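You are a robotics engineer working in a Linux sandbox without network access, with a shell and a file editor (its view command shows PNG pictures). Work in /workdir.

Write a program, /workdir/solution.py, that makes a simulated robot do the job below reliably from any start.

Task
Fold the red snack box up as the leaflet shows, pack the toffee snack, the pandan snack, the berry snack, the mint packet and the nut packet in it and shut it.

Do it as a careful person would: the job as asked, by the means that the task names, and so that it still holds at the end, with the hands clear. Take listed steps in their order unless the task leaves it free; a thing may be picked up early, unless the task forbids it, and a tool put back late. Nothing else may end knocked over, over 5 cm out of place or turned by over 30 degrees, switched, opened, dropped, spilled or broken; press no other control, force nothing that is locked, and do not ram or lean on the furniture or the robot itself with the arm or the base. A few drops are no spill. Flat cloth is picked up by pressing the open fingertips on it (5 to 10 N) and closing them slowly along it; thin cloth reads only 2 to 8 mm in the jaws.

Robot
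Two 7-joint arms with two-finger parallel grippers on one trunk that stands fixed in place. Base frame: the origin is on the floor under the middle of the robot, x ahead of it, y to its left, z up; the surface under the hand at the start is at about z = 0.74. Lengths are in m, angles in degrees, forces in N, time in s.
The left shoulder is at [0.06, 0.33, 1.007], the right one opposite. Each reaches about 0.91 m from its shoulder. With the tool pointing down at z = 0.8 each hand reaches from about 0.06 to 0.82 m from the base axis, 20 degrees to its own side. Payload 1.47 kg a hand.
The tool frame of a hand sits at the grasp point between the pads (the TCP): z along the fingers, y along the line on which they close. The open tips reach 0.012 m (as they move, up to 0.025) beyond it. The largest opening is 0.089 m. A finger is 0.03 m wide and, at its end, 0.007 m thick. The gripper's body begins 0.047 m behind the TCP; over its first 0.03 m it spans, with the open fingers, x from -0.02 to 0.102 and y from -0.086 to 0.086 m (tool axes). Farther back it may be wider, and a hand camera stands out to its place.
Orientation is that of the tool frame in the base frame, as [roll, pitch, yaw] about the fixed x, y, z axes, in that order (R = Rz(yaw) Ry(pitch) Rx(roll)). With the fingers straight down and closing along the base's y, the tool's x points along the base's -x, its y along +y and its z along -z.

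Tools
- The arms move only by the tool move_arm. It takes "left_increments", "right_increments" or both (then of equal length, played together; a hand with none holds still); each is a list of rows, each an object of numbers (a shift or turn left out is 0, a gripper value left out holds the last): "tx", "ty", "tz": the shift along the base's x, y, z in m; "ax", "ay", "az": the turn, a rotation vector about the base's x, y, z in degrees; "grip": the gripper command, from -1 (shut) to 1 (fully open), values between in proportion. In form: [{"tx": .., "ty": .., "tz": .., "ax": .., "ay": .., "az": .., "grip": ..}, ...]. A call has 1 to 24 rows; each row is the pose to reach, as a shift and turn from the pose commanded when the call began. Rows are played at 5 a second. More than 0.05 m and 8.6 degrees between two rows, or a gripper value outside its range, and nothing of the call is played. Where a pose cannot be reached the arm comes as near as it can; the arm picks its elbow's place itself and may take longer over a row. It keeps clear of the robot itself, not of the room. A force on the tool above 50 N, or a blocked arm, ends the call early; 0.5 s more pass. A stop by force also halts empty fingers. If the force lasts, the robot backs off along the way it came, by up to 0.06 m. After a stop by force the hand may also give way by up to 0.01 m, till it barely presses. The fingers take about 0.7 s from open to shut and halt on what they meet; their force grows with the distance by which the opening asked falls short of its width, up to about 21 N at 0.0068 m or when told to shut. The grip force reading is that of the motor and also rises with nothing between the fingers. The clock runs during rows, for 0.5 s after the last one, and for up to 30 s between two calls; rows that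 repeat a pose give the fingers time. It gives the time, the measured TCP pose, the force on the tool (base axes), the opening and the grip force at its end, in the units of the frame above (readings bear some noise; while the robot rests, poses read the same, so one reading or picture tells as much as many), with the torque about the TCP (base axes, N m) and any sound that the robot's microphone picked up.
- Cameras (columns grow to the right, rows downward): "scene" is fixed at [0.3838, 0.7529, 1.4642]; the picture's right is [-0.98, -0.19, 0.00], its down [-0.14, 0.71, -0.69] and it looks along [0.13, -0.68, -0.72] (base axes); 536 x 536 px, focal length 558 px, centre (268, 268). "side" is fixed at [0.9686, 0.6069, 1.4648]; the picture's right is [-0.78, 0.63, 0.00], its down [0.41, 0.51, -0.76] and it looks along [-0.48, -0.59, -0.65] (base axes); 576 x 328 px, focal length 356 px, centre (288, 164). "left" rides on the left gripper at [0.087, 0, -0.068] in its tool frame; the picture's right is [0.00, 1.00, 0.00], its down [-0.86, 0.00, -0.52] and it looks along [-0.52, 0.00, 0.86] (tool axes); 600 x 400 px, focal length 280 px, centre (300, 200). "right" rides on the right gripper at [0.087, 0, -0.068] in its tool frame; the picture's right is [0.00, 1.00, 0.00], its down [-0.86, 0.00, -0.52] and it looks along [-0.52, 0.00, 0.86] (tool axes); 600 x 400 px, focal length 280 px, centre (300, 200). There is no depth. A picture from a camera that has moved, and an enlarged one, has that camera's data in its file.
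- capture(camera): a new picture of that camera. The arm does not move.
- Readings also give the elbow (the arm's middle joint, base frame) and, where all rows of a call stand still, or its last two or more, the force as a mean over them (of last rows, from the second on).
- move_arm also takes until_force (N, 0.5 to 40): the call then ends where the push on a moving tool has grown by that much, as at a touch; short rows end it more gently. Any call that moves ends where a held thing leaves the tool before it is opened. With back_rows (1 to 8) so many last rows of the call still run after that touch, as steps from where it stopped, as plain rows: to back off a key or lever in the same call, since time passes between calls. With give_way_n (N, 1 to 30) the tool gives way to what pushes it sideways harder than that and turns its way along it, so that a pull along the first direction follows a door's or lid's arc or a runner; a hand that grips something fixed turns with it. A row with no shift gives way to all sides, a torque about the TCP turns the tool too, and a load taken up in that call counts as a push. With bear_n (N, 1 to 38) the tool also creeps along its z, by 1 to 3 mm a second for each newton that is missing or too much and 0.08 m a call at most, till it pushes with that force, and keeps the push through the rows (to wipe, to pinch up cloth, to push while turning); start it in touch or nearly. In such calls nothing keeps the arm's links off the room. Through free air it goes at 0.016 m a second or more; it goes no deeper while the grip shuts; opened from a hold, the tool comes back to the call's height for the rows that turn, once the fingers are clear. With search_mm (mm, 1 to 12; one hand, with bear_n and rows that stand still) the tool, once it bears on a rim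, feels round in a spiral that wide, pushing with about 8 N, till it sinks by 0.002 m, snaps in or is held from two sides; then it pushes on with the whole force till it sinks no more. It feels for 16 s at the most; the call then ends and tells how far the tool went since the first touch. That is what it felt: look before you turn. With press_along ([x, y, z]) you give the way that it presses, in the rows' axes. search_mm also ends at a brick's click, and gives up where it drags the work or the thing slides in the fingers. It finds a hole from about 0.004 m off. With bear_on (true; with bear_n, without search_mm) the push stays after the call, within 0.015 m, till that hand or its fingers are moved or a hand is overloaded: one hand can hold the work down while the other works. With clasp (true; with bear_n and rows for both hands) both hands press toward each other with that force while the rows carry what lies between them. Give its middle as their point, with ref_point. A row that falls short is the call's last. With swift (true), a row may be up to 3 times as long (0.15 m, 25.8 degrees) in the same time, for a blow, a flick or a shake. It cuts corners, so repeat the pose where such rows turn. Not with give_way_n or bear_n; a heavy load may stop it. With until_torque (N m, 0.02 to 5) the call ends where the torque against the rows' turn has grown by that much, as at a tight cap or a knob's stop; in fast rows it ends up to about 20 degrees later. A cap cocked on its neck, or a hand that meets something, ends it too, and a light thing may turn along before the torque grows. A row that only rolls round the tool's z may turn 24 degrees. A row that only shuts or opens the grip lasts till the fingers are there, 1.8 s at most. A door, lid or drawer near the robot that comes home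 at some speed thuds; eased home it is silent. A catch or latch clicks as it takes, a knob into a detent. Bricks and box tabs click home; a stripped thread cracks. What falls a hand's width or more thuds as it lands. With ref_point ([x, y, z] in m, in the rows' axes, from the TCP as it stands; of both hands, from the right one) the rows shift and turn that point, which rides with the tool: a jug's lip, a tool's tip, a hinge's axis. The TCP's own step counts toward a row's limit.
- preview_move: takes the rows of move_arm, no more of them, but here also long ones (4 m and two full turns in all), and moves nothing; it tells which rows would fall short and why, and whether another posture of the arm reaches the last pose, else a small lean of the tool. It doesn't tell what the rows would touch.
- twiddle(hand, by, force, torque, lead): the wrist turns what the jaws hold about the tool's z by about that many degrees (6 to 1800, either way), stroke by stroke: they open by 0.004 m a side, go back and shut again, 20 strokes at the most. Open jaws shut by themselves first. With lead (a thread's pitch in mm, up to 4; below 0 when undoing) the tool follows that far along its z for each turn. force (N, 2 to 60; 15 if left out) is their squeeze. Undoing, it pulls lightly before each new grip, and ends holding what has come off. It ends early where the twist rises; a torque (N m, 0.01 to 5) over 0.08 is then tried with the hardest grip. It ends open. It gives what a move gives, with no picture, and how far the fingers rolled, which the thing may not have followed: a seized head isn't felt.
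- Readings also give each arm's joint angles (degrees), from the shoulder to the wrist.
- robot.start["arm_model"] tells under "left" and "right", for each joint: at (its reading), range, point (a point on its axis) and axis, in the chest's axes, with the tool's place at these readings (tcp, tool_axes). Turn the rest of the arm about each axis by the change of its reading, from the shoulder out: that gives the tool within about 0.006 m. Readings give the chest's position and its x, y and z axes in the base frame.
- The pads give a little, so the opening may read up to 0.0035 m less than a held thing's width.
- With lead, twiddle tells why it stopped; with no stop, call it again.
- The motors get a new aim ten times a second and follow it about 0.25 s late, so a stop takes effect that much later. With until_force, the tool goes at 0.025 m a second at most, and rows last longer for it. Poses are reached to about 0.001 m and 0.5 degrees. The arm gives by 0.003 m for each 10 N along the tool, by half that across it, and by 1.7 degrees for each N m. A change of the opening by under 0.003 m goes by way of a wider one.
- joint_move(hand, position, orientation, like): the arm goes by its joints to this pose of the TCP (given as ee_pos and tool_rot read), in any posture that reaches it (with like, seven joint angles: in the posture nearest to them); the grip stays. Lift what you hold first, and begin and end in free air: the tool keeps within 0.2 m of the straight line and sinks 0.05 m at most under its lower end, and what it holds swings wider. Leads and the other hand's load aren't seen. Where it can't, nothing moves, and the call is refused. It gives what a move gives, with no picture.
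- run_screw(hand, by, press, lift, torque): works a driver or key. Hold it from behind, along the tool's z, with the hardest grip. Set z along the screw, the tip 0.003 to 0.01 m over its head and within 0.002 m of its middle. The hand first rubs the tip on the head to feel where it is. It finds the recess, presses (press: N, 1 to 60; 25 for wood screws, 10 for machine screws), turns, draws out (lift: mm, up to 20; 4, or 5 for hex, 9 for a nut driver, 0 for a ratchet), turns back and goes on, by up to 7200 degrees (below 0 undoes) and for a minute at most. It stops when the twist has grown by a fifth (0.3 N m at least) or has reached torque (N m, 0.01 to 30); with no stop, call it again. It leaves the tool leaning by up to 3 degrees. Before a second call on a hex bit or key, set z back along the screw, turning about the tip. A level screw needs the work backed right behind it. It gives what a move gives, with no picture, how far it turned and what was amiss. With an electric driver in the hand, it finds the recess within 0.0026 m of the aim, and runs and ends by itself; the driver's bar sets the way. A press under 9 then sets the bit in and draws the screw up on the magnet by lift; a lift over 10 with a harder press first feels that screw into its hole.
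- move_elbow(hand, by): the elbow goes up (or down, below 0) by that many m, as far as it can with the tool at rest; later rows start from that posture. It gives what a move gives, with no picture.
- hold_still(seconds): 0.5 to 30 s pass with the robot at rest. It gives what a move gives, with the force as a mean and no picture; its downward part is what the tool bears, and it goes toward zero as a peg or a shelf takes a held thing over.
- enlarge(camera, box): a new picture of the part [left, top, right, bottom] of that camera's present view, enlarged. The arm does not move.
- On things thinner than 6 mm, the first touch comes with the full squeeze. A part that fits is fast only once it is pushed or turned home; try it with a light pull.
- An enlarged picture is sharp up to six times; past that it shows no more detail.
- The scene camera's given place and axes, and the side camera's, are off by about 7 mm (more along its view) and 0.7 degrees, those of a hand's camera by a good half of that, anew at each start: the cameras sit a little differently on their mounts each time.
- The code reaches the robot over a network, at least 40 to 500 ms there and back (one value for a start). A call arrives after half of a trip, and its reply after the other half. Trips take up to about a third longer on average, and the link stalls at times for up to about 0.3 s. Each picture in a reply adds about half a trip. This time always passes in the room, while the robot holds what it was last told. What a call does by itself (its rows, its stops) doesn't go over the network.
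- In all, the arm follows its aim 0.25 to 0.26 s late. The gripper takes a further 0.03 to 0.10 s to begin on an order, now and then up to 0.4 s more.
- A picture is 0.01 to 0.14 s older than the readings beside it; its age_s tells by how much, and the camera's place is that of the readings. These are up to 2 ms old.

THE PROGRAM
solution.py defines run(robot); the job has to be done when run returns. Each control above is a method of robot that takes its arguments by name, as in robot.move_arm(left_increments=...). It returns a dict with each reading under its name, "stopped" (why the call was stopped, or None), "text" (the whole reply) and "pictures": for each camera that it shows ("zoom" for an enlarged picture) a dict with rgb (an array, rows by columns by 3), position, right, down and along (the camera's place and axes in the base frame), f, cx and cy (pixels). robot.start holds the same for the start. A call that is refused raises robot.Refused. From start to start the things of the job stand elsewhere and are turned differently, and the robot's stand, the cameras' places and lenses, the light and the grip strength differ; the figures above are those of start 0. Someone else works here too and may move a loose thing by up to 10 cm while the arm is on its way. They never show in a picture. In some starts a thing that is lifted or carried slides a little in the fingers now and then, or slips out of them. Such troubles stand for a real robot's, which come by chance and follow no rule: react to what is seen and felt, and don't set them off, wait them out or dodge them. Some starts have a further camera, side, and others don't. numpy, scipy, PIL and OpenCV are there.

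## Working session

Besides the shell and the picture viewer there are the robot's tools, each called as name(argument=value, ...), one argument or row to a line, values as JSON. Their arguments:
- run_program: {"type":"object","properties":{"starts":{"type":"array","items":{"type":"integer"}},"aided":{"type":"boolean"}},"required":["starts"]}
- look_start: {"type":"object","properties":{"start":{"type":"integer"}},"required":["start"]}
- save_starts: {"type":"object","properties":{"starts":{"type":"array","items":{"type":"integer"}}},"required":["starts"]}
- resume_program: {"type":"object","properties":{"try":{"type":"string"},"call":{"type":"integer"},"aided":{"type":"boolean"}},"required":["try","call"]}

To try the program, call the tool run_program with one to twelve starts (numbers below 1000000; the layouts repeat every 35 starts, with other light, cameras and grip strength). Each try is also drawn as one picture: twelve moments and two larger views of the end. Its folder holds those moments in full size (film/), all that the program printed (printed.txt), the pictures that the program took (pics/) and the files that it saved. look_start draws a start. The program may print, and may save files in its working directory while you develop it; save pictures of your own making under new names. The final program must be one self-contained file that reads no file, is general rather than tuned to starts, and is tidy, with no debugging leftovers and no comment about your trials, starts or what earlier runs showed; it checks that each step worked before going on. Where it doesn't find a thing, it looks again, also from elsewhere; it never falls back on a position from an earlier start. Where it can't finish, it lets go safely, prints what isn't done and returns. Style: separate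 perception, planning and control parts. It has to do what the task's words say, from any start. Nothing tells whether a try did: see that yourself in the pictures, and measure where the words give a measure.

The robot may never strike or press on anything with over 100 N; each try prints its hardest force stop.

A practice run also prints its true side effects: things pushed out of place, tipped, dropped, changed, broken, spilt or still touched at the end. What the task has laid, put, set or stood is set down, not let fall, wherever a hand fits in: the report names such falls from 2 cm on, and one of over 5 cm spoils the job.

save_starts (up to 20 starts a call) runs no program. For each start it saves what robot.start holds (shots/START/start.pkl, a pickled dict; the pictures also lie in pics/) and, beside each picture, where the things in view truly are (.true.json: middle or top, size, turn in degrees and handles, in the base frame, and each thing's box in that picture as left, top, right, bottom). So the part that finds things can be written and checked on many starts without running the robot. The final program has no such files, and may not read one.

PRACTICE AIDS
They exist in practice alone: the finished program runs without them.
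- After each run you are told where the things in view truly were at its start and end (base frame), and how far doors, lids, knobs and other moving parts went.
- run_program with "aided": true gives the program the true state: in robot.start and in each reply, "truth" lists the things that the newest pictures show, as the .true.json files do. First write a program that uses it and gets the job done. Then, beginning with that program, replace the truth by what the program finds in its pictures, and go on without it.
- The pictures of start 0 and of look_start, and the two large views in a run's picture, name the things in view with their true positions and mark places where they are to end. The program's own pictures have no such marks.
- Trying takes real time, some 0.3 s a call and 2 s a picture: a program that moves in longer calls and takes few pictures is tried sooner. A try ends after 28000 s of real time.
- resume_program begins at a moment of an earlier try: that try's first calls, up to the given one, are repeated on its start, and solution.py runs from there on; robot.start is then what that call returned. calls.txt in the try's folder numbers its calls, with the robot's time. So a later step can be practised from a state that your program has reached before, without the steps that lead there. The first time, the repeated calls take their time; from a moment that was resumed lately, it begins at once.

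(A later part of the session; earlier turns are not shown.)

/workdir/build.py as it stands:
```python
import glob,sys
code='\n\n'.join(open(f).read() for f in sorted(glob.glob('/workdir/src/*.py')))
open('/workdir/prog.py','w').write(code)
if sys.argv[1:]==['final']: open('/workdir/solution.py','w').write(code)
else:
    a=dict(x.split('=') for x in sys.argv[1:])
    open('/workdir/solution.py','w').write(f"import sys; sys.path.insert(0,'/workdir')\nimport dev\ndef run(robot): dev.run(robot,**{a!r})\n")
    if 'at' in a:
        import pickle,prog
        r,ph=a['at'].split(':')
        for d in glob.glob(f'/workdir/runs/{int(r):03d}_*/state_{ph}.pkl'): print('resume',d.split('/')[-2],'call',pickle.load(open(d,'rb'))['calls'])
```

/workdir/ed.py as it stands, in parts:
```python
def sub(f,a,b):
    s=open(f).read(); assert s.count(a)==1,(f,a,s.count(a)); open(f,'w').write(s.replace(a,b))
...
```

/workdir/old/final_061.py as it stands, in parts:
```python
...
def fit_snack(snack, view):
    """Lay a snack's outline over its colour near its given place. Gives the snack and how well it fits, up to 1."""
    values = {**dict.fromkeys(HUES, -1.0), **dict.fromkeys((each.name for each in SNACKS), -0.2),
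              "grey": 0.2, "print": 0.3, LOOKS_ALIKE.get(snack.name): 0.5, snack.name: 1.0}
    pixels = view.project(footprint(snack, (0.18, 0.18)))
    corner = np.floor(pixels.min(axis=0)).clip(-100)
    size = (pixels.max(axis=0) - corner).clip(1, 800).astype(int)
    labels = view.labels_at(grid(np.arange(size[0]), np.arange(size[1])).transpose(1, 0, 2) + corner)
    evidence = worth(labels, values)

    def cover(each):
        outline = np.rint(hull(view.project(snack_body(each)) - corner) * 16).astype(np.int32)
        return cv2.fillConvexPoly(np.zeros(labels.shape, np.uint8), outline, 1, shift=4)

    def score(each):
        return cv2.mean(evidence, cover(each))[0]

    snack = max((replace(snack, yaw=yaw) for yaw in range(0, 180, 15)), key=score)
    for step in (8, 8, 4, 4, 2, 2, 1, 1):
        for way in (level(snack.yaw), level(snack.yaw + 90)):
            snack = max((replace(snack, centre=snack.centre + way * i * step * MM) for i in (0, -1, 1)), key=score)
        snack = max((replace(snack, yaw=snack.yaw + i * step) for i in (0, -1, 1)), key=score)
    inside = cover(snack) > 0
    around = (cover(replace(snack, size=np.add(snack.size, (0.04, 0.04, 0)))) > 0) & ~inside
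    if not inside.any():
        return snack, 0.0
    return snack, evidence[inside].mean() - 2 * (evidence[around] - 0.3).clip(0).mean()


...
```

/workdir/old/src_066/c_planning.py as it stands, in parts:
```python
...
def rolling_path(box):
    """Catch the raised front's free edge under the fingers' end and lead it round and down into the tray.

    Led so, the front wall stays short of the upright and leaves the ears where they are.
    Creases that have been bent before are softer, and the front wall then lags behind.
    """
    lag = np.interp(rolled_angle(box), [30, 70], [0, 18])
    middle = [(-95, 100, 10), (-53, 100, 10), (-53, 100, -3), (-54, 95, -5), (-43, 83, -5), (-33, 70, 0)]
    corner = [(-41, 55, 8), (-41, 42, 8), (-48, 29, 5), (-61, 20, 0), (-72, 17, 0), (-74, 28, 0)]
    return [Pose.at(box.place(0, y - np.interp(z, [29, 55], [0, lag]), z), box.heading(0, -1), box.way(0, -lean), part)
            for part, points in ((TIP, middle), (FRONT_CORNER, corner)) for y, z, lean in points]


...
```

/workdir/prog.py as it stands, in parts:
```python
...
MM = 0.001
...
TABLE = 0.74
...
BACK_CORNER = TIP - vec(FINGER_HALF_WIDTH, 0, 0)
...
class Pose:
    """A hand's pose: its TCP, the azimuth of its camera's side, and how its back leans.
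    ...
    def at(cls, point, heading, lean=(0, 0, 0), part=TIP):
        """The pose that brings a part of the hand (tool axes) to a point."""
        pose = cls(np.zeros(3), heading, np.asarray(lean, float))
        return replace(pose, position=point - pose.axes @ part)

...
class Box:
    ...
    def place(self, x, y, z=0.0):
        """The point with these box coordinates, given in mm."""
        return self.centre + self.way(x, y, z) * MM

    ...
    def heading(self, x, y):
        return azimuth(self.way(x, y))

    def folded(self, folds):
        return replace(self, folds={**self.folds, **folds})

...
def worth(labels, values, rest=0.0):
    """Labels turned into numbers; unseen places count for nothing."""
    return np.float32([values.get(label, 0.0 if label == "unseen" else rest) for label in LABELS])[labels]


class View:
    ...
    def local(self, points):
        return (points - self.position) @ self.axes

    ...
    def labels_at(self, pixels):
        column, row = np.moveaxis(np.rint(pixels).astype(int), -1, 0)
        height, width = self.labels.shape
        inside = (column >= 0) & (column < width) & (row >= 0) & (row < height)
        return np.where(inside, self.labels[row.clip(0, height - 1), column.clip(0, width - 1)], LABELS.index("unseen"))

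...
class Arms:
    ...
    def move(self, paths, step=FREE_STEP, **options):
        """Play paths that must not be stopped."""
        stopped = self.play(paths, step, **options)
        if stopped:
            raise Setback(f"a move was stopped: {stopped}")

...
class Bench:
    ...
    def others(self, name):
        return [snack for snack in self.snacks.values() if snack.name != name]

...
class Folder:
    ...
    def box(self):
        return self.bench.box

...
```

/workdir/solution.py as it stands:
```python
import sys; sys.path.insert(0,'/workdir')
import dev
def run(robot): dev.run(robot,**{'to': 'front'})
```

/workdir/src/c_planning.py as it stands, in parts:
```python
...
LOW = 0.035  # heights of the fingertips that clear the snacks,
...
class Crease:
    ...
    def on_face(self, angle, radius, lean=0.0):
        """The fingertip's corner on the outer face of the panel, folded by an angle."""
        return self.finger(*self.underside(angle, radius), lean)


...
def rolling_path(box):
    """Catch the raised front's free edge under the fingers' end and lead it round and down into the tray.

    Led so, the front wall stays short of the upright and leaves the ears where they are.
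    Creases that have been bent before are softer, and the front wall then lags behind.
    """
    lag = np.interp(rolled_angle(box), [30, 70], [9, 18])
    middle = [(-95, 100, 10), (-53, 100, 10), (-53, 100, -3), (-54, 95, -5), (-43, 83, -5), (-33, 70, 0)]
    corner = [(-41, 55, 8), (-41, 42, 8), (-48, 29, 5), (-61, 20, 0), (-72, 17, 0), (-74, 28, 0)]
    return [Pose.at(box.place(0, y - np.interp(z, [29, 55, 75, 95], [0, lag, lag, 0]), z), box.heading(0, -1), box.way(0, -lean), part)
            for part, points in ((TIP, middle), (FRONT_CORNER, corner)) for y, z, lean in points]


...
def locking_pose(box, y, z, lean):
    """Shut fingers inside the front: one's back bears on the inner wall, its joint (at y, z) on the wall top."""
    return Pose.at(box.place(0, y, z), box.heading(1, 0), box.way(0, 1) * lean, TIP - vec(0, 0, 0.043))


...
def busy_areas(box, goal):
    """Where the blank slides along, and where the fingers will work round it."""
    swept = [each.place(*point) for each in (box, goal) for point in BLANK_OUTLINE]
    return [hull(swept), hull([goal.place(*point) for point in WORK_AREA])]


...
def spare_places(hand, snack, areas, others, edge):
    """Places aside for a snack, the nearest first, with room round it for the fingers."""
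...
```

```bash
cd /workdir && python - <<'E'
import re
p='src/c_planning.py'
s=open(p).read()
s=s.replace("[30, 70], [9, 18])","[30, 70], [0, 18])").replace("np.interp(z, [29, 55, 75, 95], [0, lag, lag, 0])","np.interp(z, [29, 55], [0, lag])")
open(p,'w').write(s)
E
diff -r old/src_066 src; python build.py final; wc solution.py; sed -n 1,520p solution.py
```

```text
diff -r old/src_066/c_planning.py src/c_planning.py
147c147
<               Bend("far wing", True, (-15, 220, 28), 0.034, 14, 160, (0, 10), 86),
---
>               Bend("far wing", True, (-15, 220, 28), 0.034, 14, 160, (0, 15), 86),
 2061 10990 95611 solution.py
"""Fold the red snack box as the leaflet shows, pack the five snacks and shut it.

Parts: geometry (the box, the hands), perception (pictures to poses), planning
(poses to paths), control (paths to robot calls) and the job that ties them together.
Lengths are in metres, angles in degrees and forces in newtons.
"""
import copy
import math
import re
from dataclasses import dataclass, field, replace
from functools import partial

import cv2
import numpy as np
from scipy import linalg, ndimage
from scipy.spatial.transform import Rotation

# ----------------------------------------------------------------------------
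# Geometry
# ----------------------------------------------------------------------------

MM = 0.001
UP = np.array([0.0, 0.0, 1.0])
HANDS = ("left", "right")
SIDE = {"left": 1, "right": -1}
SHOULDER = {"left": np.array([0.06, 0.33, 1.007]), "right": np.array([0.06, -0.33, 1.007])}
TABLE = 0.74
WRIST_BEHIND_TCP = 0.247
FULL_OPENING = 0.089
FINGER_HALF_WIDTH = 0.015
CARD = 0.003


class Setback(Exception):
    """A step did not turn out as it should, and may be tried again."""


class Hopeless(Exception):
    """The job cannot be finished."""


def other(hand):
    return "right" if hand == "left" else "left"


def vec(*values):
    return np.array(values, float)


def unit(v):
    v = np.asarray(v, float)
    return v / np.linalg.norm(v)


def sin(angle):
    return math.sin(math.radians(angle))


def cos(angle):
    return math.cos(math.radians(angle))


def wrap(angle, period=360.0):
    return (angle + period / 2) % period - period / 2


def azimuth(v):
    return math.degrees(math.atan2(v[1], v[0]))


def level(angle):
    """The level unit vector with this azimuth."""
    return vec(cos(angle), sin(angle), 0)


def rotation(rotvec):
    return Rotation.from_rotvec(np.asarray(rotvec, float), degrees=True).as_matrix()


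def hull(points):
    """The convex outline of points as seen from above, anticlockwise."""
    return cv2.convexHull(np.float32(points)[:, :2].copy())[:, 0].astype(float)


def tip_length(opening):
    """How far the fingertips reach beyond the TCP; they swing on parallel links."""
    return math.sqrt(0.055 ** 2 - (opening / 2 - 0.009) ** 2) - 0.030


TIP = vec(0, 0, tip_length(0))
FRONT_CORNER = TIP + vec(FINGER_HALF_WIDTH, 0, 0)  # on the camera's side
BACK_CORNER = TIP - vec(FINGER_HALF_WIDTH, 0, 0)


@dataclass(frozen=True)
class Pose:
    """A hand's pose: its TCP, the azimuth of its camera's side, and how its back leans.

    The lean is a level vector whose length is the angle from the vertical.
    """
    position: np.ndarray
    heading: float
    lean: np.ndarray = field(default_factory=lambda: np.zeros(3))

    @classmethod
    def at(cls, point, heading, lean=(0, 0, 0), part=TIP):
        """The pose that brings a part of the hand (tool axes) to a point."""
        pose = cls(np.zeros(3), heading, np.asarray(lean, float))
        return replace(pose, position=point - pose.axes @ part)

    @classmethod
    def from_reading(cls, position, roll_pitch_yaw):
        axes = Rotation.from_euler("xyz", roll_pitch_yaw, degrees=True).as_matrix()
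        back = -axes[:, 2]
        lean = level(azimuth(back)) * math.degrees(math.acos(min(1.0, back[2])))
        upright = rotation(np.cross(lean, UP)) @ axes
        return cls(np.array(position, float), azimuth(upright[:, 0]), lean)

    @property
    def axes(self):
        return rotation(np.cross(UP, self.lean)) @ rotation(UP * self.heading) @ np.diag([1.0, -1.0, -1.0])

    @property
    def wrist(self):
        return self.point(vec(0, 0, -WRIST_BEHIND_TCP))

    def point(self, part=TIP):
        return self.position + self.axes @ part

    def shifted(self, shift):
        return replace(self, position=self.position + shift)

    def raised_to(self, height):
        """The same pose, with the fingertips at least at this height."""
        return self.shifted(UP * max(0.0, height - self.point()[2]))

    def towards(self, other, share):
        return Pose(self.position + (other.position - self.position) * share,
                    self.heading + (other.heading - self.heading) * share,
                    self.lean + (other.lean - self.lean) * share)


def mirrored(outline):
    return [(-x, y) for x, y in outline]


def symmetric(half):
    return half + mirrored(half[::-1])


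@dataclass(frozen=True)
class Panel:
    """A panel of the flat blank, in mm: its outline, a point on its crease and the way out from it."""
    parent: str
    crease: tuple
    out: tuple
    outline: list

    @property
    def length(self):
        return max(np.dot(np.subtract(p, self.crease), self.out) for p in self.outline) * MM


def blank_panels():
    """The blank's panels, each after its parent. x runs away from the robot, y towards the lid."""
    side = [(91.5, -78.3), (144.5, -78.3), (144.5, 78.3), (91.5, 78.3)]
    ear = [(94.5, 78.3), (143, 78.3), (143, 119), (132.5, 139), (94.5, 139)]
    wing = [(87, 141), (103.5, 147.6), (114.2, 159.2), (125, 177), (132, 191), (132, 264.6), (87, 282)]
    panels = {
        "base": Panel(None, (0, 0), (0, 1), symmetric([(91.5, -81.5), (91.5, 81.5)])),
        "front wall": Panel("base", (0, -81.5), (0, -1), symmetric([(91.5, -134.5), (91.5, -81.5)])),
        "wall top": Panel("front wall", (0, -134.5), (0, -1), symmetric([(89, -141.4), (89, -134.5)])),
        "inner wall": Panel("wall top", (0, -141.4), (0, -1), symmetric([(86, -193.3), (89, -141.4)])),
        "back wall": Panel("base", (0, 81.5), (0, 1), symmetric([(91.5, 81.5), (91.5, 134.6)])),
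        "lid": Panel("back wall", (0, 134.6), (0, 1), symmetric([(88, 134.6), (88, 287.5)])),
        "flap": Panel("lid", (0, 287.5), (0, 1), symmetric([(82, 287.5), (71, 333)])),
    }
    for name, s in (("near", -1), ("far", 1)):
        panels[f"{name} side"] = Panel("base", (91.5 * s, 0), (s, 0), [(x * s, y) for x, y in side])
        panels[f"{name} wing"] = Panel("lid", (87 * s, 225), (s, 0), [(x * s, y) for x, y in wing])
        for end, e in (("front", -1), ("back", 1)):
            panels[f"{name} {end} ear"] = Panel(f"{name} side", (118 * s, 78.3 * e), (0, e),
                                                [(x * s, y * e) for x, y in ear])
    return panels


PANELS = blank_panels()


@dataclass(frozen=True)
class Box:
    """The box: the middle of its base on the table, its turn, and how far each crease is folded.

    Its x axis points away from the robot and its y axis to the lid, which lies on the
    robot's left (lid_side 1) or right (lid_side -1). A tipped box rests on its back wall
    and lid, with the tray in the air; its middle is then counted as if it lay flat.
    """
    centre: np.ndarray
    yaw: float
    lid_side: int
    folds: dict = field(default_factory=lambda: dict.fromkeys(PANELS, 0.0))
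    tipped: bool = False

    def way(self, x, y, z=0.0):
        return level(self.yaw) * x + level(self.yaw + 90) * (y * self.lid_side) + UP * z

    def place(self, x, y, z=0.0):
        """The point with these box coordinates, given in mm."""
        return self.centre + self.way(x, y, z) * MM

    def coordinates(self, point):
        """The box coordinates of a point, in mm."""
        return np.array([(point - self.centre) @ self.way(*axis) for axis in np.eye(3)]) / MM

    def heading(self, x, y):
        return azimuth(self.way(x, y))

    def folded(self, folds):
        return replace(self, folds={**self.folds, **folds})

    @property
    def lid_hand(self):
        return "left" if self.lid_side > 0 else "right"

    @property
    def front_hand(self):
        return "right" if self.lid_side > 0 else "left"


@dataclass(frozen=True)
class Snack:
    """A snack: its size (along its axis, between the jaws, up), the middle of its underside and its axis' azimuth."""
    name: str
    size: tuple
    centre: np.ndarray = None
    yaw: float = 0.0


def footprint(snack, size=None):
    length, width = size or snack.size[:2]
    along, across = level(snack.yaw) * length / 2, level(snack.yaw + 90) * width / 2
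    return np.array([snack.centre + a * along + b * across for a, b in ((1, 1), (1, -1), (-1, -1), (-1, 1))])


SNACKS = (
    Snack("toffee snack", (0.100, 0.038, 0.018)),
    Snack("pandan snack", (0.100, 0.038, 0.018)),
    Snack("berry snack", (0.100, 0.038, 0.018)),
    Snack("mint packet", (0.040, 0.055, 0.018)),
    Snack("nut packet", (0.040, 0.055, 0.020)),
)


# ----------------------------------------------------------------------------
# Perception
# ----------------------------------------------------------------------------

# Hues are log(red / green) and log(green / blue), less those of the table's wood.
HUES = {
    "table": (-0.04, -0.06), "grey": (-0.29, -0.39), "card": (0.64, -0.26), "brown": (0.45, 0.08),
    "toffee snack": (0.17, 0.32), "pandan snack": (-0.47, 0.37), "berry snack": (0.44, -0.62),
    "mint packet": (-0.62, -0.32), "nut packet": (0.03, 0.54),
}
LABELS = [*HUES, "print", "dark", "hidden", "unseen"]
LOOKS_ALIKE = {"toffee snack": "nut packet", "nut packet": "toffee snack"}

# How far a camera may sit off its given place: a shift along and a turn about its own axes.
MOUNT_ERRORS = {"left": (0.004, 0.004, 0.005, 0.4, 0.4, 0.4), "right": (0.004, 0.004, 0.005, 0.4, 0.4, 0.4),
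                "scene": (0.007, 0.007, 0.012, 0.7, 0.7, 0.7)}
CAMERAS = tuple(MOUNT_ERRORS)


def hues(rgb):
    logs = np.log(rgb + 6)
    return logs[..., :2] - logs[..., 1:]


def wood_hue(picture):
    """The table's hue as a camera renders it."""
    hue = hues(cv2.blur(picture["rgb"].astype(np.float32), (5, 5)))[::3, ::3]
    wooden = np.all(np.abs(hue - (0.28, 0.40)) < 0.22, axis=-1)
    return np.median(hue[wooden], axis=0) if wooden.mean() > 0.02 else vec(0.28, 0.40)


def label_pixels(rgb, wood):
    """For each pixel, the index in LABELS of what it shows."""
    smooth = cv2.GaussianBlur(rgb, (0, 0), 0.8)
    hue = hues(smooth) - np.float32(wood)
    labels = np.argmin([(hue[..., 0] - u) ** 2 + (hue[..., 1] - v) ** 2 for u, v in HUES.values()], axis=0)
    brightness, green = smooth.max(axis=-1), np.log(smooth[..., 1] + 6)
    labels[(brightness < 20) | (labels == LABELS.index("grey")) & (brightness < 60)] = LABELS.index("dark")
    # Print and glare may have the wood's hue, but the wood is smooth and comes in large patches.
    wooden = labels == LABELS.index("table")
    smooth_wood = wooden & (cv2.morphologyEx(green, cv2.MORPH_GRADIENT, np.ones((3, 3), np.uint8)) < 0.2)
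    _, patches, sizes, _ = cv2.connectedComponentsWithStats(smooth_wood.astype(np.uint8), connectivity=4)
    labels[wooden & ~(smooth_wood & (sizes[patches, cv2.CC_STAT_AREA] > 2500))] = LABELS.index("print")
    return labels.astype(np.uint8)


def worth(labels, values, rest=0.0):
    """Labels turned into numbers; unseen places count for nothing."""
    return np.float32([values.get(label, 0.0 if label == "unseen" else rest) for label in LABELS])[labels]


class View:
    """A picture, what its pixels show and where its camera stands."""

    def __init__(self, camera, picture, wood, offset):
        rgb = picture["rgb"].astype(np.float32)
        self.camera = camera
        self.labels = label_pixels(rgb, wood)
        self.redness = cv2.GaussianBlur(rgb[..., 0] - math.exp(wood[0] + 0.2) * rgb[..., 1], (0, 0), 0.7)
        self.shades = np.log(cv2.GaussianBlur(rgb, (0, 0), 1.0) + 6)
        self.focal = picture["f"]
        self.middle = vec(picture["cx"], picture["cy"]) - 0.5
        self.given = np.array(picture["position"]), np.column_stack([picture[k] for k in ("right", "down", "along")])
        self.mount(offset)

    def mount(self, offset):
        position, axes = self.given
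        self.position, self.axes = position + axes @ offset[:3], axes @ rotation(offset[3:])

    def local(self, points):
        return (points - self.position) @ self.axes

    def project(self, points):
        local = self.local(points)
        return self.middle + self.focal * local[..., :2] / np.maximum(local[..., 2:], 0.01)

    def rays(self, pixels):
        """The ways through pixels, scaled to one metre of depth."""
        return np.column_stack([(pixels - self.middle) / self.focal, np.ones(len(pixels))]) @ self.axes.T

    def labels_at(self, pixels):
        column, row = np.moveaxis(np.rint(pixels).astype(int), -1, 0)
        height, width = self.labels.shape
        inside = (column >= 0) & (column < width) & (row >= 0) & (row < height)
        return np.where(inside, self.labels[row.clip(0, height - 1), column.clip(0, width - 1)], LABELS.index("unseen"))

    def contrast(self, outline):
        """How sharply the colour changes across an outline in pixels, up to 1."""
        sides = np.roll(outline, -1, axis=0) - outline
        lengths = np.linalg.norm(sides, axis=1)
        points = outline + np.linspace(0.1, 0.9, 9)[:, None, None] * sides
        across = 1.5 * sides[:, ::-1] * (1, -1) / lengths[:, None]
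        inner, outer = (cv2.remap(self.shades, np.float32(points + way), None, cv2.INTER_LINEAR,
                                  borderMode=cv2.BORDER_REPLICATE) for way in (-across, across))
        return np.average((np.linalg.norm(inner - outer, axis=-1) / 0.4).clip(max=1).mean(axis=0), weights=lengths)

    def sees(self, points):
        return self.labels_at(self.project(points))

    def towards(self, point, box):
        """The same view, with the panels that stand between the camera and a point marked as hiding it."""
        frames = MODEL.frames(box)
        near, far = (np.einsum("ni,ni->n", each - frames[:, :, 3], frames[:, :, 2]) for each in (self.position, point))
        hidden = self.silhouette([corners for corners, between in zip(MODEL.corners(box), near * far < 0) if between])
        view = copy.copy(self)
        view.labels = np.where(hidden & (self.labels == LABELS.index("card")), LABELS.index("hidden"), self.labels)
        return view

    def silhouette(self, outlines):
        """A mask of the pixels that convex outlines cover."""
        mask = np.zeros(self.labels.shape, np.uint8)
        for outline in outlines:
            cv2.fillConvexPoly(mask, np.rint(self.project(outline) * 8).astype(np.int32), 1, shift=3)
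        return mask


def grid(*ranges):
    return np.stack(np.meshgrid(*ranges, indexing="ij"), axis=-1)


# -- the box --

class CardModel:
    """The panels as thin convex sheets, with points along their rims."""

    SPACING = 0.008

    def __init__(self):
        self.names = list(PANELS)
        self.parents = [self.names.index(panel.parent or "base") for panel in PANELS.values()]
        self.creases = np.array([(*panel.crease, 0) for panel in PANELS.values()]) * MM
        self.hinges = np.cross([(*panel.out, 0) for panel in PANELS.values()], UP)
        self.outlines = [hull(np.array(panel.outline) * MM) for panel in PANELS.values()]
        self.bounds = np.zeros((len(PANELS), max(map(len, self.outlines)), 3))
        rim = []
        for index, outline in enumerate(self.outlines):
            for side, (start, end) in enumerate(zip(outline, np.roll(outline, -1, axis=0))):
                out = unit((end - start)[::-1] * (1, -1))
                self.bounds[index, side] = *out, -out @ start
                count = round(np.linalg.norm(end - start) / self.SPACING)
                rim += [(index, *(start + (end - start) * (i + 0.5) / count), *out) for i in range(count)]
        rim = np.array(rim)
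        self.owner, self.rim, self.out = rim[:, 0].astype(int), rim[:, 1:3], rim[:, 3:]
        self.cut = ~self.within((self.rim + self.out * MM)[None]).any(axis=0)

    def within(self, points):
        """For each sheet, whether points in its plane lie on it."""
        return (points @ self.bounds[:, :, :2].transpose(0, 2, 1) + self.bounds[:, None, :, 2]).max(axis=-1) <= 0

    def family(self, names):
        """The indices of these panels and of all that hang on them."""
        members = [self.names.index(name) for name in names]
        for index, parent in enumerate(self.parents):
            members += [index] * (parent in members)
        return members

    def frames(self, box):
        """For each sheet, the matrix that takes the flat blank's mid-plane to its place."""
        turns = rotation(self.hinges * [[box.folds[name]] for name in self.names])
        frames = np.tile(np.eye(4), (len(turns), 1, 1))
        frames[:, :3, :3], frames[:, :3, 3] = turns, self.creases - np.einsum("nij,nj->ni", turns, self.creases)
        root = np.eye(4)
        root[:3] = np.column_stack([box.way(1, 0), box.way(0, 1), UP, box.centre + UP * CARD / 2])
        frames[0] = root @ np.linalg.inv(frames[self.names.index("back wall")]) if box.tipped else root
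        for index in range(1, len(frames)):
            frames[index] = frames[self.parents[index]] @ frames[index]
        return frames[:, :3]

    def corners(self, box):
        return [outline @ frame[:, :2].T + frame[:, 3] for outline, frame in zip(self.outlines, self.frames(box))]

    def whole_rim(self, box):
        return self.rim_points(self.frames(box), slice(None), np.zeros(len(self.rim)))

    def rim_points(self, frames, chosen, height, beyond=0.0):
        flat = self.rim[chosen] + beyond
        return np.einsum("nij,nj->ni", frames[self.owner[chosen]], np.column_stack([flat, height, np.ones(len(flat))]))

    def depths(self, frames, view, pixels):
        """The depth at which the ray through each pixel first meets a sheet."""
        origins = np.einsum("ni,nij->nj", view.position - frames[:, :, 3], frames[:, :, :3])[:, None]
        rays = view.rays(pixels) @ frames[:, :, :3]
        depths = -origins[..., 2] / np.where(np.abs(rays[..., 2]) < 1e-9, 1e-9, rays[..., 2])
        met = self.within(origins[..., :2] + depths[..., None] * rays[..., :2]) & (depths > 0)
        return np.where(met, depths, np.inf).min(axis=0)

    def visible_rim(self, frames, view, panels):
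        """The rim points where red should end in a view: against the room, or at the card's pale cut edge.

        Gives their indices, their heights over the mid-plane, their pixels and the way out of the red.
        """
        chosen = np.flatnonzero(np.isin(self.owner, panels))
        facing = np.sign(np.einsum("ni,ni->n", view.position - frames[:, :, 3], frames[:, :, 2]))
        height = facing[self.owner[chosen]] * CARD / 2
        out = self.out[chosen] * MM
        points = self.rim_points(frames, chosen, height)
        pixels, depth = view.project(points), view.local(points)[:, 2]
        along, outward, behind = (view.project(self.rim_points(frames, chosen, *where)) - pixels for where in
                                  ((height, out[:, ::-1] * (1, -1)), (height, out), (-height, 0.0)))
        normals = along[:, ::-1] * (1, -1) / (np.linalg.norm(along, axis=1, keepdims=True) + 1e-9)
        normals *= np.sign(np.sum(normals * outward, axis=1, keepdims=True))
        inner, outer = (self.depths(frames, view, pixels + reach * normals) for reach in (-2, 4))
        pale = self.cut[chosen] & (np.sum(behind * normals, axis=1) > 1.5) & (outer > depth + 0.012)
        shown = (depth > 0.03) & (inner > depth - 0.008) & np.isfinite(inner) & (np.isinf(outer) | pale)
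        return chosen[shown], height[shown], pixels[shown], normals[shown]


MODEL = CardModel()


def card_edges(view, pixels, normals, reach):
    """How far along each normal the red ends, within a reach in pixels; NaN where it does not."""
    ways = np.arange(-math.ceil(reach) - 3, math.ceil(reach) + 4)
    lines = pixels[:, None] + ways[:, None] * normals[:, None]
    labels = view.labels_at(lines)
    redness = ndimage.map_coordinates(view.redness, [lines[..., 1], lines[..., 0]], order=1, mode="nearest")
    fall = redness[:, 1:-3] - redness[:, 3:-1]
    red = labels == LABELS.index("card")
    open_ground = ~red & (labels < LABELS.index("dark"))
    ends = red[:, :-6] & red[:, 1:-5] & (open_ground[:, 4:-2] | open_ground[:, 5:-1])
    ends &= (fall[:, 1:-1] >= fall[:, :-2]) & (fall[:, 1:-1] > fall[:, 2:]) & (fall[:, 1:-1] > 5)
    best = np.argmin(np.where(ends, np.abs(ways[3:-3]), np.inf), axis=1)
    rows = np.arange(len(best))
    before, peak, after = (fall[rows, best + i] for i in range(3))
    refined = ways[3:-3][best] + (before - after) / np.minimum(2 * (before - 2 * peak + after), -1e-6)
    return np.where(ends[rows, best], refined, np.nan)


def adjusted(box, change, free):
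    """The box shifted, turned and with the free creases bent by a vector of changes."""
    bent = {name: box.folds[name] + angle for name, angle in zip(free, change[3:])}
    return replace(box.folded(bent), centre=box.centre + vec(*change[:2], 0), yaw=box.yaw + change[2])


def edge_equations(box, free, view, reach):
    """The misses of the model's edges in a view, in units of their noise, and how box and mount change them."""
    frames = MODEL.frames(box)
    chosen, height, pixels, normals = MODEL.visible_rim(frames, view, range(len(PANELS)))
    points = MODEL.rim_points(frames, chosen, height)
    local = view.local(points)
    scale = view.focal / local[:, 2]
    misses = card_edges(view, pixels, normals, np.clip(reach * np.median(scale) if len(scale) else 0, 2, 30))
    noise = np.hypot(0.7, max(0.0007, reach / 6) * scale)
    slopes = np.column_stack([normals, -np.sum(normals * local[:, :2], axis=1) / local[:, 2]]) * (scale / noise)[:, None]
    nudges = np.diag([1e-4, 1e-4] + [0.05] * (1 + len(free)))
    by_box = [np.sum((MODEL.rim_points(MODEL.frames(adjusted(box, nudge, free)), chosen, height) - points)
                     @ view.axes * slopes, axis=1) / nudge.sum() for nudge in nudges]
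    by_mount = np.column_stack([-slopes, np.radians(np.cross(slopes, local))])
    found = np.isfinite(misses)
    return (misses / noise)[found], np.column_stack(by_box)[found], by_mount[found]


@dataclass(frozen=True)
class Mounts:
    """What is known of the cameras' offsets on their mounts: the best guess and its inverse covariance."""
    offsets: np.ndarray = field(default_factory=lambda: np.zeros(6 * len(CAMERAS)))
    certainty: np.ndarray = field(default_factory=lambda: np.diag(np.concatenate(list(MOUNT_ERRORS.values())) ** -2.0))

    @staticmethod
    def part(camera):
        return slice(6 * CAMERAS.index(camera), 6 * CAMERAS.index(camera) + 6)


@dataclass(frozen=True)
class Fit:
    """A fitted box, and how many points of its rim are seen and missing."""
    box: Box
```

```bash
cd /workdir && python - <<'E'
import ast,re,collections
src=open('solution.py').read()
t=ast.parse(src)
names=collections.Counter()
for n in ast.walk(t):
    if isinstance(n,ast.Name) and isinstance(n.ctx,ast.Load): names[n.id]+=1
    if isinstance(n,ast.Attribute) and isinstance(n.ctx,ast.Load): names[n.attr]+=1
defs=[]
for n in ast.walk(t):
    if isinstance(n,(ast.FunctionDef,ast.ClassDef)): defs.append((n.name,n.lineno))
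    if isinstance(n,(ast.Import,ast.ImportFrom)):
        for a in n.names: defs.append(((a.asname or a.name),n.lineno))
    if isinstance(n,ast.Name) and isinstance(n.ctx,ast.Store): defs.append((n.id,n.lineno))
    if isinstance(n,ast.Attribute) and isinstance(n.ctx,ast.Store): defs.append((n.attr,n.lineno))
for d,l in defs:
    if names[d]==0 and not d.startswith('_'): print('unused',d,l)
# unused args / locals per function
for f in ast.walk(t):
    if isinstance(f,ast.FunctionDef):
        loads={n.id for n in ast.walk(f) if isinstance(n,ast.Name) and isinstance(n.ctx,ast.Load)}
        for a in f.args.args+f.args.kwonlyargs:
            if a.arg not in loads and a.arg not in('self','cls'): print('arg',f.name,a.arg)
        for n in ast.walk(f):
            if isinstance(n,ast.Name) and isinstance(n.ctx,ast.Store) and n.id not in loads and n.id!='_': print('local',f.name,n.id)
for i,l in enumerate(src.split('\n'),1):
    if len(l)>120: print('long',i,len(l))
print([ (i,l.strip()) for i,l in enumerate(src.split('\n'),1) if re.search(r'truth|open\(.*["\']\w+\.|trial|start \d|pickle|print\(',l)])
E
```

```text
unused run 2052
long 497 121
long 559 130
long 635 122
long 648 129
long 806 125
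long 1037 122
long 1049 124
long 1773 122
long 1835 126
long 1867 121
long 1949 123
long 1990 129
[(239, 'def footprint(snack, size=None):'), (616, 'return np.vstack([footprint(snack, face), footprint(snack) + UP * height / 2, footprint(snack, face) + UP * height])'), (638, 'pixels = view.project(footprint(snack, (0.18, 0.18)))'), (1055, 'return footprint(snack, (0.04, snack.size[1] + 0.05))'), (1075, 'return gap(footprint(snack), swept) < margin - 0.012 or gap(footprint(snack), worked) < margin'), (1087, 'outline = footprint(place)'), (1091, 'and all(min(gap(outline, footprint(each)) - 0.015, gap(outline, finger_room(each)),'), (1092, 'gap(finger_room(place), footprint(each))) > 0.005 for each in others)):'), (1098, 'low, high = footprint(place).min(axis=0) - 0.02, footprint(place).max(axis=0) + 0.02'), (1110, 'under = [each.centre[2] + each.size[2] for each in others if gap(footprint(snack), footprint(each)) < -0.015]'), (1120, 'corners = np.array([box.coordinates(corner) for corner in footprint(snack)])'), (1460, 'print(f"On the way to a look, {setback}.")'), (1903, 'print(f"Setback: {setback}.")'), (1917, 'print(f"While letting go: {setback}.")'), (2058, 'print(f"Done: {plan.pop(0)[0]}.")'), (2061, 'print(f"Given up, since {reason}. Not done: {\'; \'.join(title for title, _ in plan)}.")')]
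```

```bash
cd /workdir && for n in 497 559 635 648 806 1037 1049 1773 1835 1867 1949 1990; do echo "--- $n"; sed -n "$((n-1)),$((n+1))p" solution.py; done; sed -n 1885,2061p solution.py
```

```text
--- 497
    noise = np.hypot(0.7, max(0.0007, reach / 6) * scale)
    slopes = np.column_stack([normals, -np.sum(normals * local[:, :2], axis=1) / local[:, 2]]) * (scale / noise)[:, None]
    nudges = np.diag([1e-4, 1e-4] + [0.05] * (1 + len(free)))
--- 559
        found = np.isfinite(card_edges(view, pixels, normals, 2))
        hidden = worth(view.labels_at(pixels + 3 * normals), dict.fromkeys(("table", "grey", "card", "brown", "print"), 1.0)) == 0
        seen, missing = seen + found.sum(), missing + (~found & ~hidden).sum()
--- 635
def fit_snack(snack, view):
    """Lay a snack's outline over its colour near its given place. Gives the snack and how well it fits, up to about 1."""
    values = {**dict.fromkeys(HUES, -1.0), **dict.fromkeys((each.name for each in SNACKS), -0.2),
--- 648
    def cover(pixels):
        return cv2.fillConvexPoly(np.zeros(labels.shape, np.uint8), np.rint((pixels - corner) * 16).astype(np.int32), 1, shift=4)

--- 806
    distances = np.linalg.norm(offsets - np.outer(shares, way), axis=1)
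    return max(TABLE + LOW, rim[distances < 0.075, 2].max(initial=0) + 0.03, rim[distances < 0.125, 2].max(initial=0) - 0.04)

--- 1037
    hinge = Crease(box.place(0, 81.5, 52), box.way(0, 1), 0.153)
    return [hinge.on_face(angle, np.interp(angle, [90, 150], [0.125, 0.1]), np.interp(angle, [110, 150, 180], [0, 28, 0]))
            for angle in steps(first, last, 5)]
--- 1049
BLANK_OUTLINE = [(-145, -139), (-88, -193), (88, -193), (145, -139), (145, 265), (71, 333), (-71, 333), (-145, 265)]
WORK_AREA = [(-150, -150), (-60, -240), (60, -240), (160, -160), (190, -30), (190, 260), (60, 380), (-60, 380), (-150, 280)]
PACKING = ((35, 10), (-33, 10), (35, 10), (-33, -14), (-33, 34))  # two bars on the floor, the rest on them
--- 1773
        locked = any(self._press_home(hand, *manner) for manner in ((7, 14, ()), (10, 19, again), (10, 23, again)))
        arms.move({hand: [locking_pose(self.box, *where) for where in ((-58, 65, 3), (-45, 68, 0), (-45, 128, 0))]}, 0.01)
        arms.unpress(holder)
--- 1835
        arms, box, hand = self.arms, self.box, self.box.front_hand
        above, inside, ahead = (Pose.at(box.place(0, y, z), box.heading(0, -1)) for y, z in ((75, 205), (75, 100), (-50, 95)))
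        self.bench.park(box.lid_hand)
--- 1867
        box, hand = self.box, self.box.lid_hand
        start, end = (Pose.at(box.place(x, 0, 25), box.heading(-1, 0), part=BACK_CORNER) for x in (-110, -93 + way / MM))
        self.bench.park(other(hand))
--- 1949
        carrier.pick(name)
        places = spare_places(carrier.hand, carrier.held, busy_areas(bench.box, self.goal), bench.others(name), bench.edge)
        place = next((place for place in places if bench.eyes.is_bare(ground_needed(place, bench.edge))), None)
--- 1990
                    return
            unlocked = [bench.box.folded({"wall top": top, "inner wall": inner}) for top, inner in ((0, 0), (35, 50), (65, 105))]
            bench.inspect(unlocked, ["front wall", "inner wall"])
            ("bring the blank to the table's edge", self.lay_out),
            *((f"fold the {bend.panel} up", partial(self.fold_panel, bend)) for bend in SIDES),
            *((f"fold the {end} ears in", partial(self.fold_ears, end)) for end in EAR_OVERBEND),
            ("fold and lock the front wall", self.fold_front),
            ("fold the back wall up", self.fold_back_wall),
            *((f"fold the lid's {bend.panel} in", partial(self.fold_panel, bend)) for bend in LID_PANELS),
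            ("stand the tray on its base", self.stand_tray),
            *((f"pack the {snack.name}", partial(self.pack, snack.name)) for snack in SNACKS),
            ("shut the lid", self.shut_lid),
            ("leave the box wholly on the table", self.tidy_up),
        ]

    def succeeds(self, action, *arguments):
        """Run an action; after a setback, get the hands free and clear again."""
        try:
            action(*arguments)
            return True
        except Setback as setback:
            print(f"Setback: {setback}.")
            self.let_go()
            for snack in SNACKS:
                if snack.name not in self.bench.snacks:
                    self.bench.seek_snack(snack.name)
            return False

    def let_go(self):
        for _ in range(ATTEMPTS):
            try:
                self.carrier.give_up()
                self.bench.arms.withdraw(TABLE + HIGH)
                return
            except Setback as setback:
                print(f"While letting go: {setback}.")

    @staticmethod
    def attempts(failure, count=ATTEMPTS):
        yield from range(count)
        raise Hopeless(failure)

    # -- making room --

    def lay_out(self):
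        self.goal = working_place(self.bench.box, self.bench.edge, self.bench.snacks.values())
        self.arrange(slack=0.0)

    def arrange(self, slack=0.01):
        """See to it that the box lies at the working place, with no snack in the way."""
        bench = self.bench
        for _ in self.attempts("the box cannot be brought to the table's edge", 16):
            bench.note_snacks(0.6, moved=0.025)
            strays = [snack for snack in bench.snacks.values() if in_the_way(snack, bench.box, self.goal, 0.008)]
            if strays:
                for snack in strays:
                    self.succeeds(self.set_aside, snack.name)
                bench.inspect()
            elif not box_in_place(bench.box, self.goal, bench.edge, slack):
                self.succeeds(self.folder.drag, self.goal)
                bench.inspect()
            else:
                return

    def set_aside(self, name):
        bench, carrier = self.bench, self.carrier
        carrier.pick(name)
        places = spare_places(carrier.hand, carrier.held, busy_areas(bench.box, self.goal), bench.others(name), bench.edge)
        place = next((place for place in places if bench.eyes.is_bare(ground_needed(place, bench.edge))), None)
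        if not place:
            raise Hopeless(f"there is no room to set the {name} aside")
        carrier.put(place)
        bench.eyes.look(carrier.hand)
        if not bench.locate_snack(place):
            bench.seek_snack(name)

    # -- folding --

    def fold_panel(self, bend):
        bench = self.bench
        for _ in self.attempts(f"the {bend.panel} does not stay up"):
            self.arrange()
            self.succeeds(self.folder.bend, bend, 5 * (bench.box.folds[bend.panel] > 45))
            bench.inspect(moved=[bend.panel])
            if bench.box.folds[bend.panel] > bend.least:
                return

    def fold_ears(self, end):
        bench = self.bench
        ears = [f"near {end} ear", f"far {end} ear"]
        for attempt in self.attempts(f"the {end} ears do not stay in"):
            self.arrange()
            self.succeeds(self.folder.turn_ears, end, 5 * attempt)
            bench.inspect(moved=[*ears, "near side", "far side"])
            if all(bench.box.folds[ear] > EAR_LEAST for ear in ears):
                return

    def fold_front(self):
        bench = self.bench
        for attempt in self.attempts("the front wall does not lock"):
            self.arrange()
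            clicks = bench.arms.clicks
            self.succeeds(self.folder.lock_front, attempt)
            if bench.arms.clicks > clicks:
                bench.inspect([bench.box.folded(LOCKED_FRONT)], ["front wall"])
                if bench.box.folds["front wall"] > 77:
                    bench.box = bench.box.folded(LOCKED_FRONT)
                    return
            unlocked = [bench.box.folded({"wall top": top, "inner wall": inner}) for top, inner in ((0, 0), (35, 50), (65, 105))]
            bench.inspect(unlocked, ["front wall", "inner wall"])

    def fold_back_wall(self):
        bench = self.bench
        for _ in self.attempts("the back wall does not stay folded"):
            self.arrange()
            self.succeeds(self.folder.tip_tray)
            bench.inspect([replace(bench.box, tipped=tipped) for tipped in (True, False)], ["back wall"])
            if bench.box.folds["back wall"] > 26:
                return

    def stand_tray(self):
        bench = self.bench
        for _ in self.attempts("the tray does not stand"):
            self.succeeds(self.folder.stand_up)
            bench.inspect([replace(bench.box, tipped=tipped) for tipped in (False, True)], ["back wall"])
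            if not bench.box.tipped:
                return

    # -- packing and shutting --

    def pack(self, name):
        bench = self.bench
        for attempt in self.attempts(f"the {name} does not get into the tray", 6):
            if self.succeeds(self.put_in_tray, name):
                break
            bench.inspect()
            if attempt > 2 and is_stowed(bench.box, bench.snacks[name]):
                break
        bench.packed.append(name)

    def put_in_tray(self, name):
        bench, carrier = self.bench, self.carrier
        carrier.pick(name)
        place = packing_place(bench.box, carrier.held, bench.others(name))
        carrier.put(place)
        bench.glance(carrier.hand)
        seen = bench.locate_snack(place)
        if not seen or not is_stowed(bench.box, seen):
            raise Setback(f"the {name} does not lie well in the tray")

    def shut_lid(self):
        bench = self.bench
        bench.inspect(moved=["back wall"])
        for _ in self.attempts("the lid does not stay shut"):
            self.succeeds(self.folder.shut)
            ajar = [bench.box.folded({"back wall": angle}) for angle in (40, 55, 70)]
            bench.inspect([bench.box.folded(SHUT_LID), *ajar], ["lid"])
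            if bench.box.folds["back wall"] + bench.box.folds["lid"] > 173:
                return

    def tidy_up(self):
        bench = self.bench
        for _ in self.attempts("the box still overhangs the table's edge"):
            overhang = bench.edge - min(bench.box.place(-93, y)[0] for y in (-83, 83))
            if overhang < 0:
                return
            self.succeeds(self.folder.push_back, overhang + 0.02)
            bench.inspect()


def run(robot):
    job = Job(robot)
    plan = job.plan()
    try:
        while plan:
            plan[0][1]()
            print(f"Done: {plan.pop(0)[0]}.")
    except (Hopeless, Setback) as reason:
        job.let_go()
        print(f"Given up, since {reason}. Not done: {'; '.join(title for title, _ in plan)}.")
```

```bash
cd /workdir && cat ed.py && python - <<'E'
from ed import *
sub(B,"""    slopes = np.column_stack([normals, -np.sum(normals * local[:, :2], axis=1) / local[:, 2]]) * (scale / noise)[:, None]
""","""    slopes = np.column_stack([normals, -np.sum(normals * local[:, :2], axis=1) / local[:, 2]])
    slopes *= (scale / noise)[:, None]
""")
sub(B,"""        hidden = worth(view.labels_at(pixels + 3 * normals), dict.fromkeys(("table", "grey", "card", "brown", "print"), 1.0)) == 0
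""","""        beside = view.labels_at(pixels + 3 * normals)
        hidden = worth(beside, dict.fromkeys(("table", "grey", "card", "brown", "print"), 1.0)) == 0
""")
sub(B,"""Lay a snack's outline over its colour near its given place. Gives the snack and how well it fits, up to about 1.""","""Lay a snack's outline over its colour near its given place. Gives the snack and how well it fits, up to 1.""")
sub(B,"""        return cv2.fillConvexPoly(np.zeros(labels.shape, np.uint8), np.rint((pixels - corner) * 16).astype(np.int32), 1, shift=4)
""","""        outline = np.rint((pixels - corner) * 16).astype(np.int32)
        return cv2.fillConvexPoly(np.zeros(labels.shape, np.uint8), outline, 1, shift=4)
""")
sub(C,"""    return max(TABLE + LOW, rim[distances < 0.075, 2].max(initial=0) + 0.03, rim[distances < 0.125, 2].max(initial=0) - 0.04)
""","""    under_fingers, under_body = (rim[distances < reach, 2].max(initial=0) for reach in (0.075, 0.125))
    return max(TABLE + LOW, under_fingers + 0.03, under_body - 0.04)
""")
sub(C,"""    return [hinge.on_face(angle, np.interp(angle, [90, 150], [0.125, 0.1]), np.interp(angle, [110, 150, 180], [0, 28, 0]))
""","""    return [hinge.on_face(angle, np.interp(angle, [90, 150], [0.125, 0.1]),
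                          np.interp(angle, [110, 150, 180], [0, 28, 0]))
""")
sub(C,"""WORK_AREA = [(-150, -150), (-60, -240), (60, -240), (160, -160), (190, -30), (190, 260), (60, 380), (-60, 380), (-150, 280)]
""","""WORK_AREA = [(-150, -150), (-60, -240), (60, -240), (160, -160), (190, -30), (190, 260), (60, 380), (-60, 380),
             (-150, 280)]
""")
sub(E,"""        arms.move({hand: [locking_pose(self.box, *where) for where in ((-58, 65, 3), (-45, 68, 0), (-45, 128, 0))]}, 0.01)
""","""        way_out = [locking_pose(self.box, *where) for where in ((-58, 65, 3), (-45, 68, 0), (-45, 128, 0))]
        arms.move({hand: way_out}, 0.01)
""")
sub(E,"""        above, inside, ahead = (Pose.at(box.place(0, y, z), box.heading(0, -1)) for y, z in ((75, 205), (75, 100), (-50, 95)))
""","""        above, inside, ahead = (Pose.at(box.place(0, y, z), box.heading(0, -1))
                                for y, z in ((75, 205), (75, 100), (-50, 95)))
""")
sub(E,"""        start, end = (Pose.at(box.place(x, 0, 25), box.heading(-1, 0), part=BACK_CORNER) for x in (-110, -93 + way / MM))
""","""        start, end = (Pose.at(box.place(x, 0, 25), box.heading(-1, 0), part=BACK_CORNER)
                      for x in (-110, -93 + way / MM))
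""")
sub(E,"""        places = spare_places(carrier.hand, carrier.held, busy_areas(bench.box, self.goal), bench.others(name), bench.edge)
""","""        busy = busy_areas(bench.box, self.goal)
        places = spare_places(carrier.hand, carrier.held, busy, bench.others(name), bench.edge)
""")
sub(E,"""            unlocked = [bench.box.folded({"wall top": top, "inner wall": inner}) for top, inner in ((0, 0), (35, 50), (65, 105))]
""","""            unlocked = [bench.box.folded({"wall top": top, "inner wall": inner})
                        for top, inner in ((0, 0), (35, 50), (65, 105))]
""")
E
python build.py final; awk 'length>120' solution.py; python -c "import ast;ast.parse(open('/workdir/solution.py').read())"; grep -n "def fit_snack" -A42 solution.py; grep -n "beside" solution.py
```

```text
def sub(f,a,b):
    s=open(f).read(); assert s.count(a)==1,(f,a,s.count(a)); open(f,'w').write(s.replace(a,b))
def cut(f,a,b,new):
    s=open(f).read(); i=s.index(a); j=s.index(b,i) if b else len(s); open(f,'w').write(s[:i]+new+s[j:])
A,B,C,D,E=['/workdir/src/'+x for x in('a_common.py','b_perception.py','c_planning.py','d_control.py','e_job.py')]
636:def fit_snack(snack, view):
637-    """Lay a snack's outline over its colour near its given place. Gives the snack and how well it fits, up to 1."""
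638-    values = {**dict.fromkeys(HUES, -1.0), **dict.fromkeys((each.name for each in SNACKS), -0.2),
639-              "grey": 0.2, "print": 0.3, "hidden": 0.4, LOOKS_ALIKE.get(snack.name): 0.5, snack.name: 1.0}
640-    pixels = view.project(footprint(snack, (0.18, 0.18)))
641-    corner = np.floor(pixels.min(axis=0)).clip(-100)
642-    size = (pixels.max(axis=0) - corner).clip(1, 800).astype(int)
643-    labels = view.labels_at(grid(np.arange(size[0]), np.arange(size[1])).transpose(1, 0, 2) + corner)
644-    evidence = worth(labels, values)
645-
646-    def outline(each):
647-        return hull(view.project(snack_body(each)))
648-
649-    def cover(pixels):
650-        outline = np.rint((pixels - corner) * 16).astype(np.int32)
651-        return cv2.fillConvexPoly(np.zeros(labels.shape, np.uint8), outline, 1, shift=4)
652-
653-    def score(each):
654-        pixels = outline(each)
655-        return cv2.mean(evidence, cover(pixels))[0] + 0.4 * view.contrast(pixels)
656-
657-    def climb(each, strides):
658-        for stride in strides:
659-            for way in (level(each.yaw), level(each.yaw + 90)):
660-                each = max((replace(each, centre=each.centre + way * i * stride * MM) for i in (0, -1, 1)), key=score)
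661-            each = max((replace(each, yaw=each.yaw + i * stride) for i in (0, -1, 1)), key=score)
662-        return each
663-
664-    rough = sorted((climb(replace(snack, yaw=yaw), (8, 4)) for yaw in range(0, 180, 30)), key=score)
665-    snack = max((climb(each, (6, 3, 3, 2, 1, 1)) for each in rough[-2:]), key=score)
666-    inside = cover(outline(snack)) > 0
667-    around = (cover(outline(replace(snack, size=np.add(snack.size, (0.04, 0.04, 0))))) > 0) & ~inside
668-    if not inside.any():
669-        return snack, 0.0
670-    spill = np.mean(evidence[around] > 0.4)
671-    return snack, evidence[inside].mean() - 1.4 * spill + view.contrast(outline(snack)) - 0.75
672-
673-
674-class Eyes:
675-    """Takes pictures and finds the things of the job in the latest ones."""
676-
677-    def __init__(self, robot):
678-        self.robot = robot
560:        beside = view.labels_at(pixels + 3 * normals)
561:        hidden = worth(beside, dict.fromkeys(("table", "grey", "card", "brown", "print"), 1.0)) == 0
1185:        beside = (Pose.at(box.place(215, np.clip(box.coordinates(corner)[1], 40, 370)), 0) for corner in corners)
1186:        corners[1:1] = [pose.point() - overreach(hand, pose, GRASP_REACH) for pose in beside]
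1707:        beside = path[0].shifted(crease.out * 0.024)
1708:        self.arms.glide({hand: [beside.shifted(UP * 0.05)]})
1709:        self.arms.glide({hand: [beside]}, 0.012, within=0.002)
```

```bash
cd /workdir && python - <<'E'
from ed import *
sub(B,"""        outline = np.rint((pixels - corner) * 16).astype(np.int32)
        return cv2.fillConvexPoly(np.zeros(labels.shape, np.uint8), outline, 1, shift=4)
""","""        sixteenths = np.rint((pixels - corner) * 16).astype(np.int32)
        return cv2.fillConvexPoly(np.zeros(labels.shape, np.uint8), sixteenths, 1, shift=4)
""")
sub(B,"Gives the snack and how well it fits, up to 1.","Gives the snack and its fit (1 is good).")
E
python build.py final; awk 'length>120' solution.py; rm -rf old/src_068; cp -r src old/src_068
```

```text
(no output)
```

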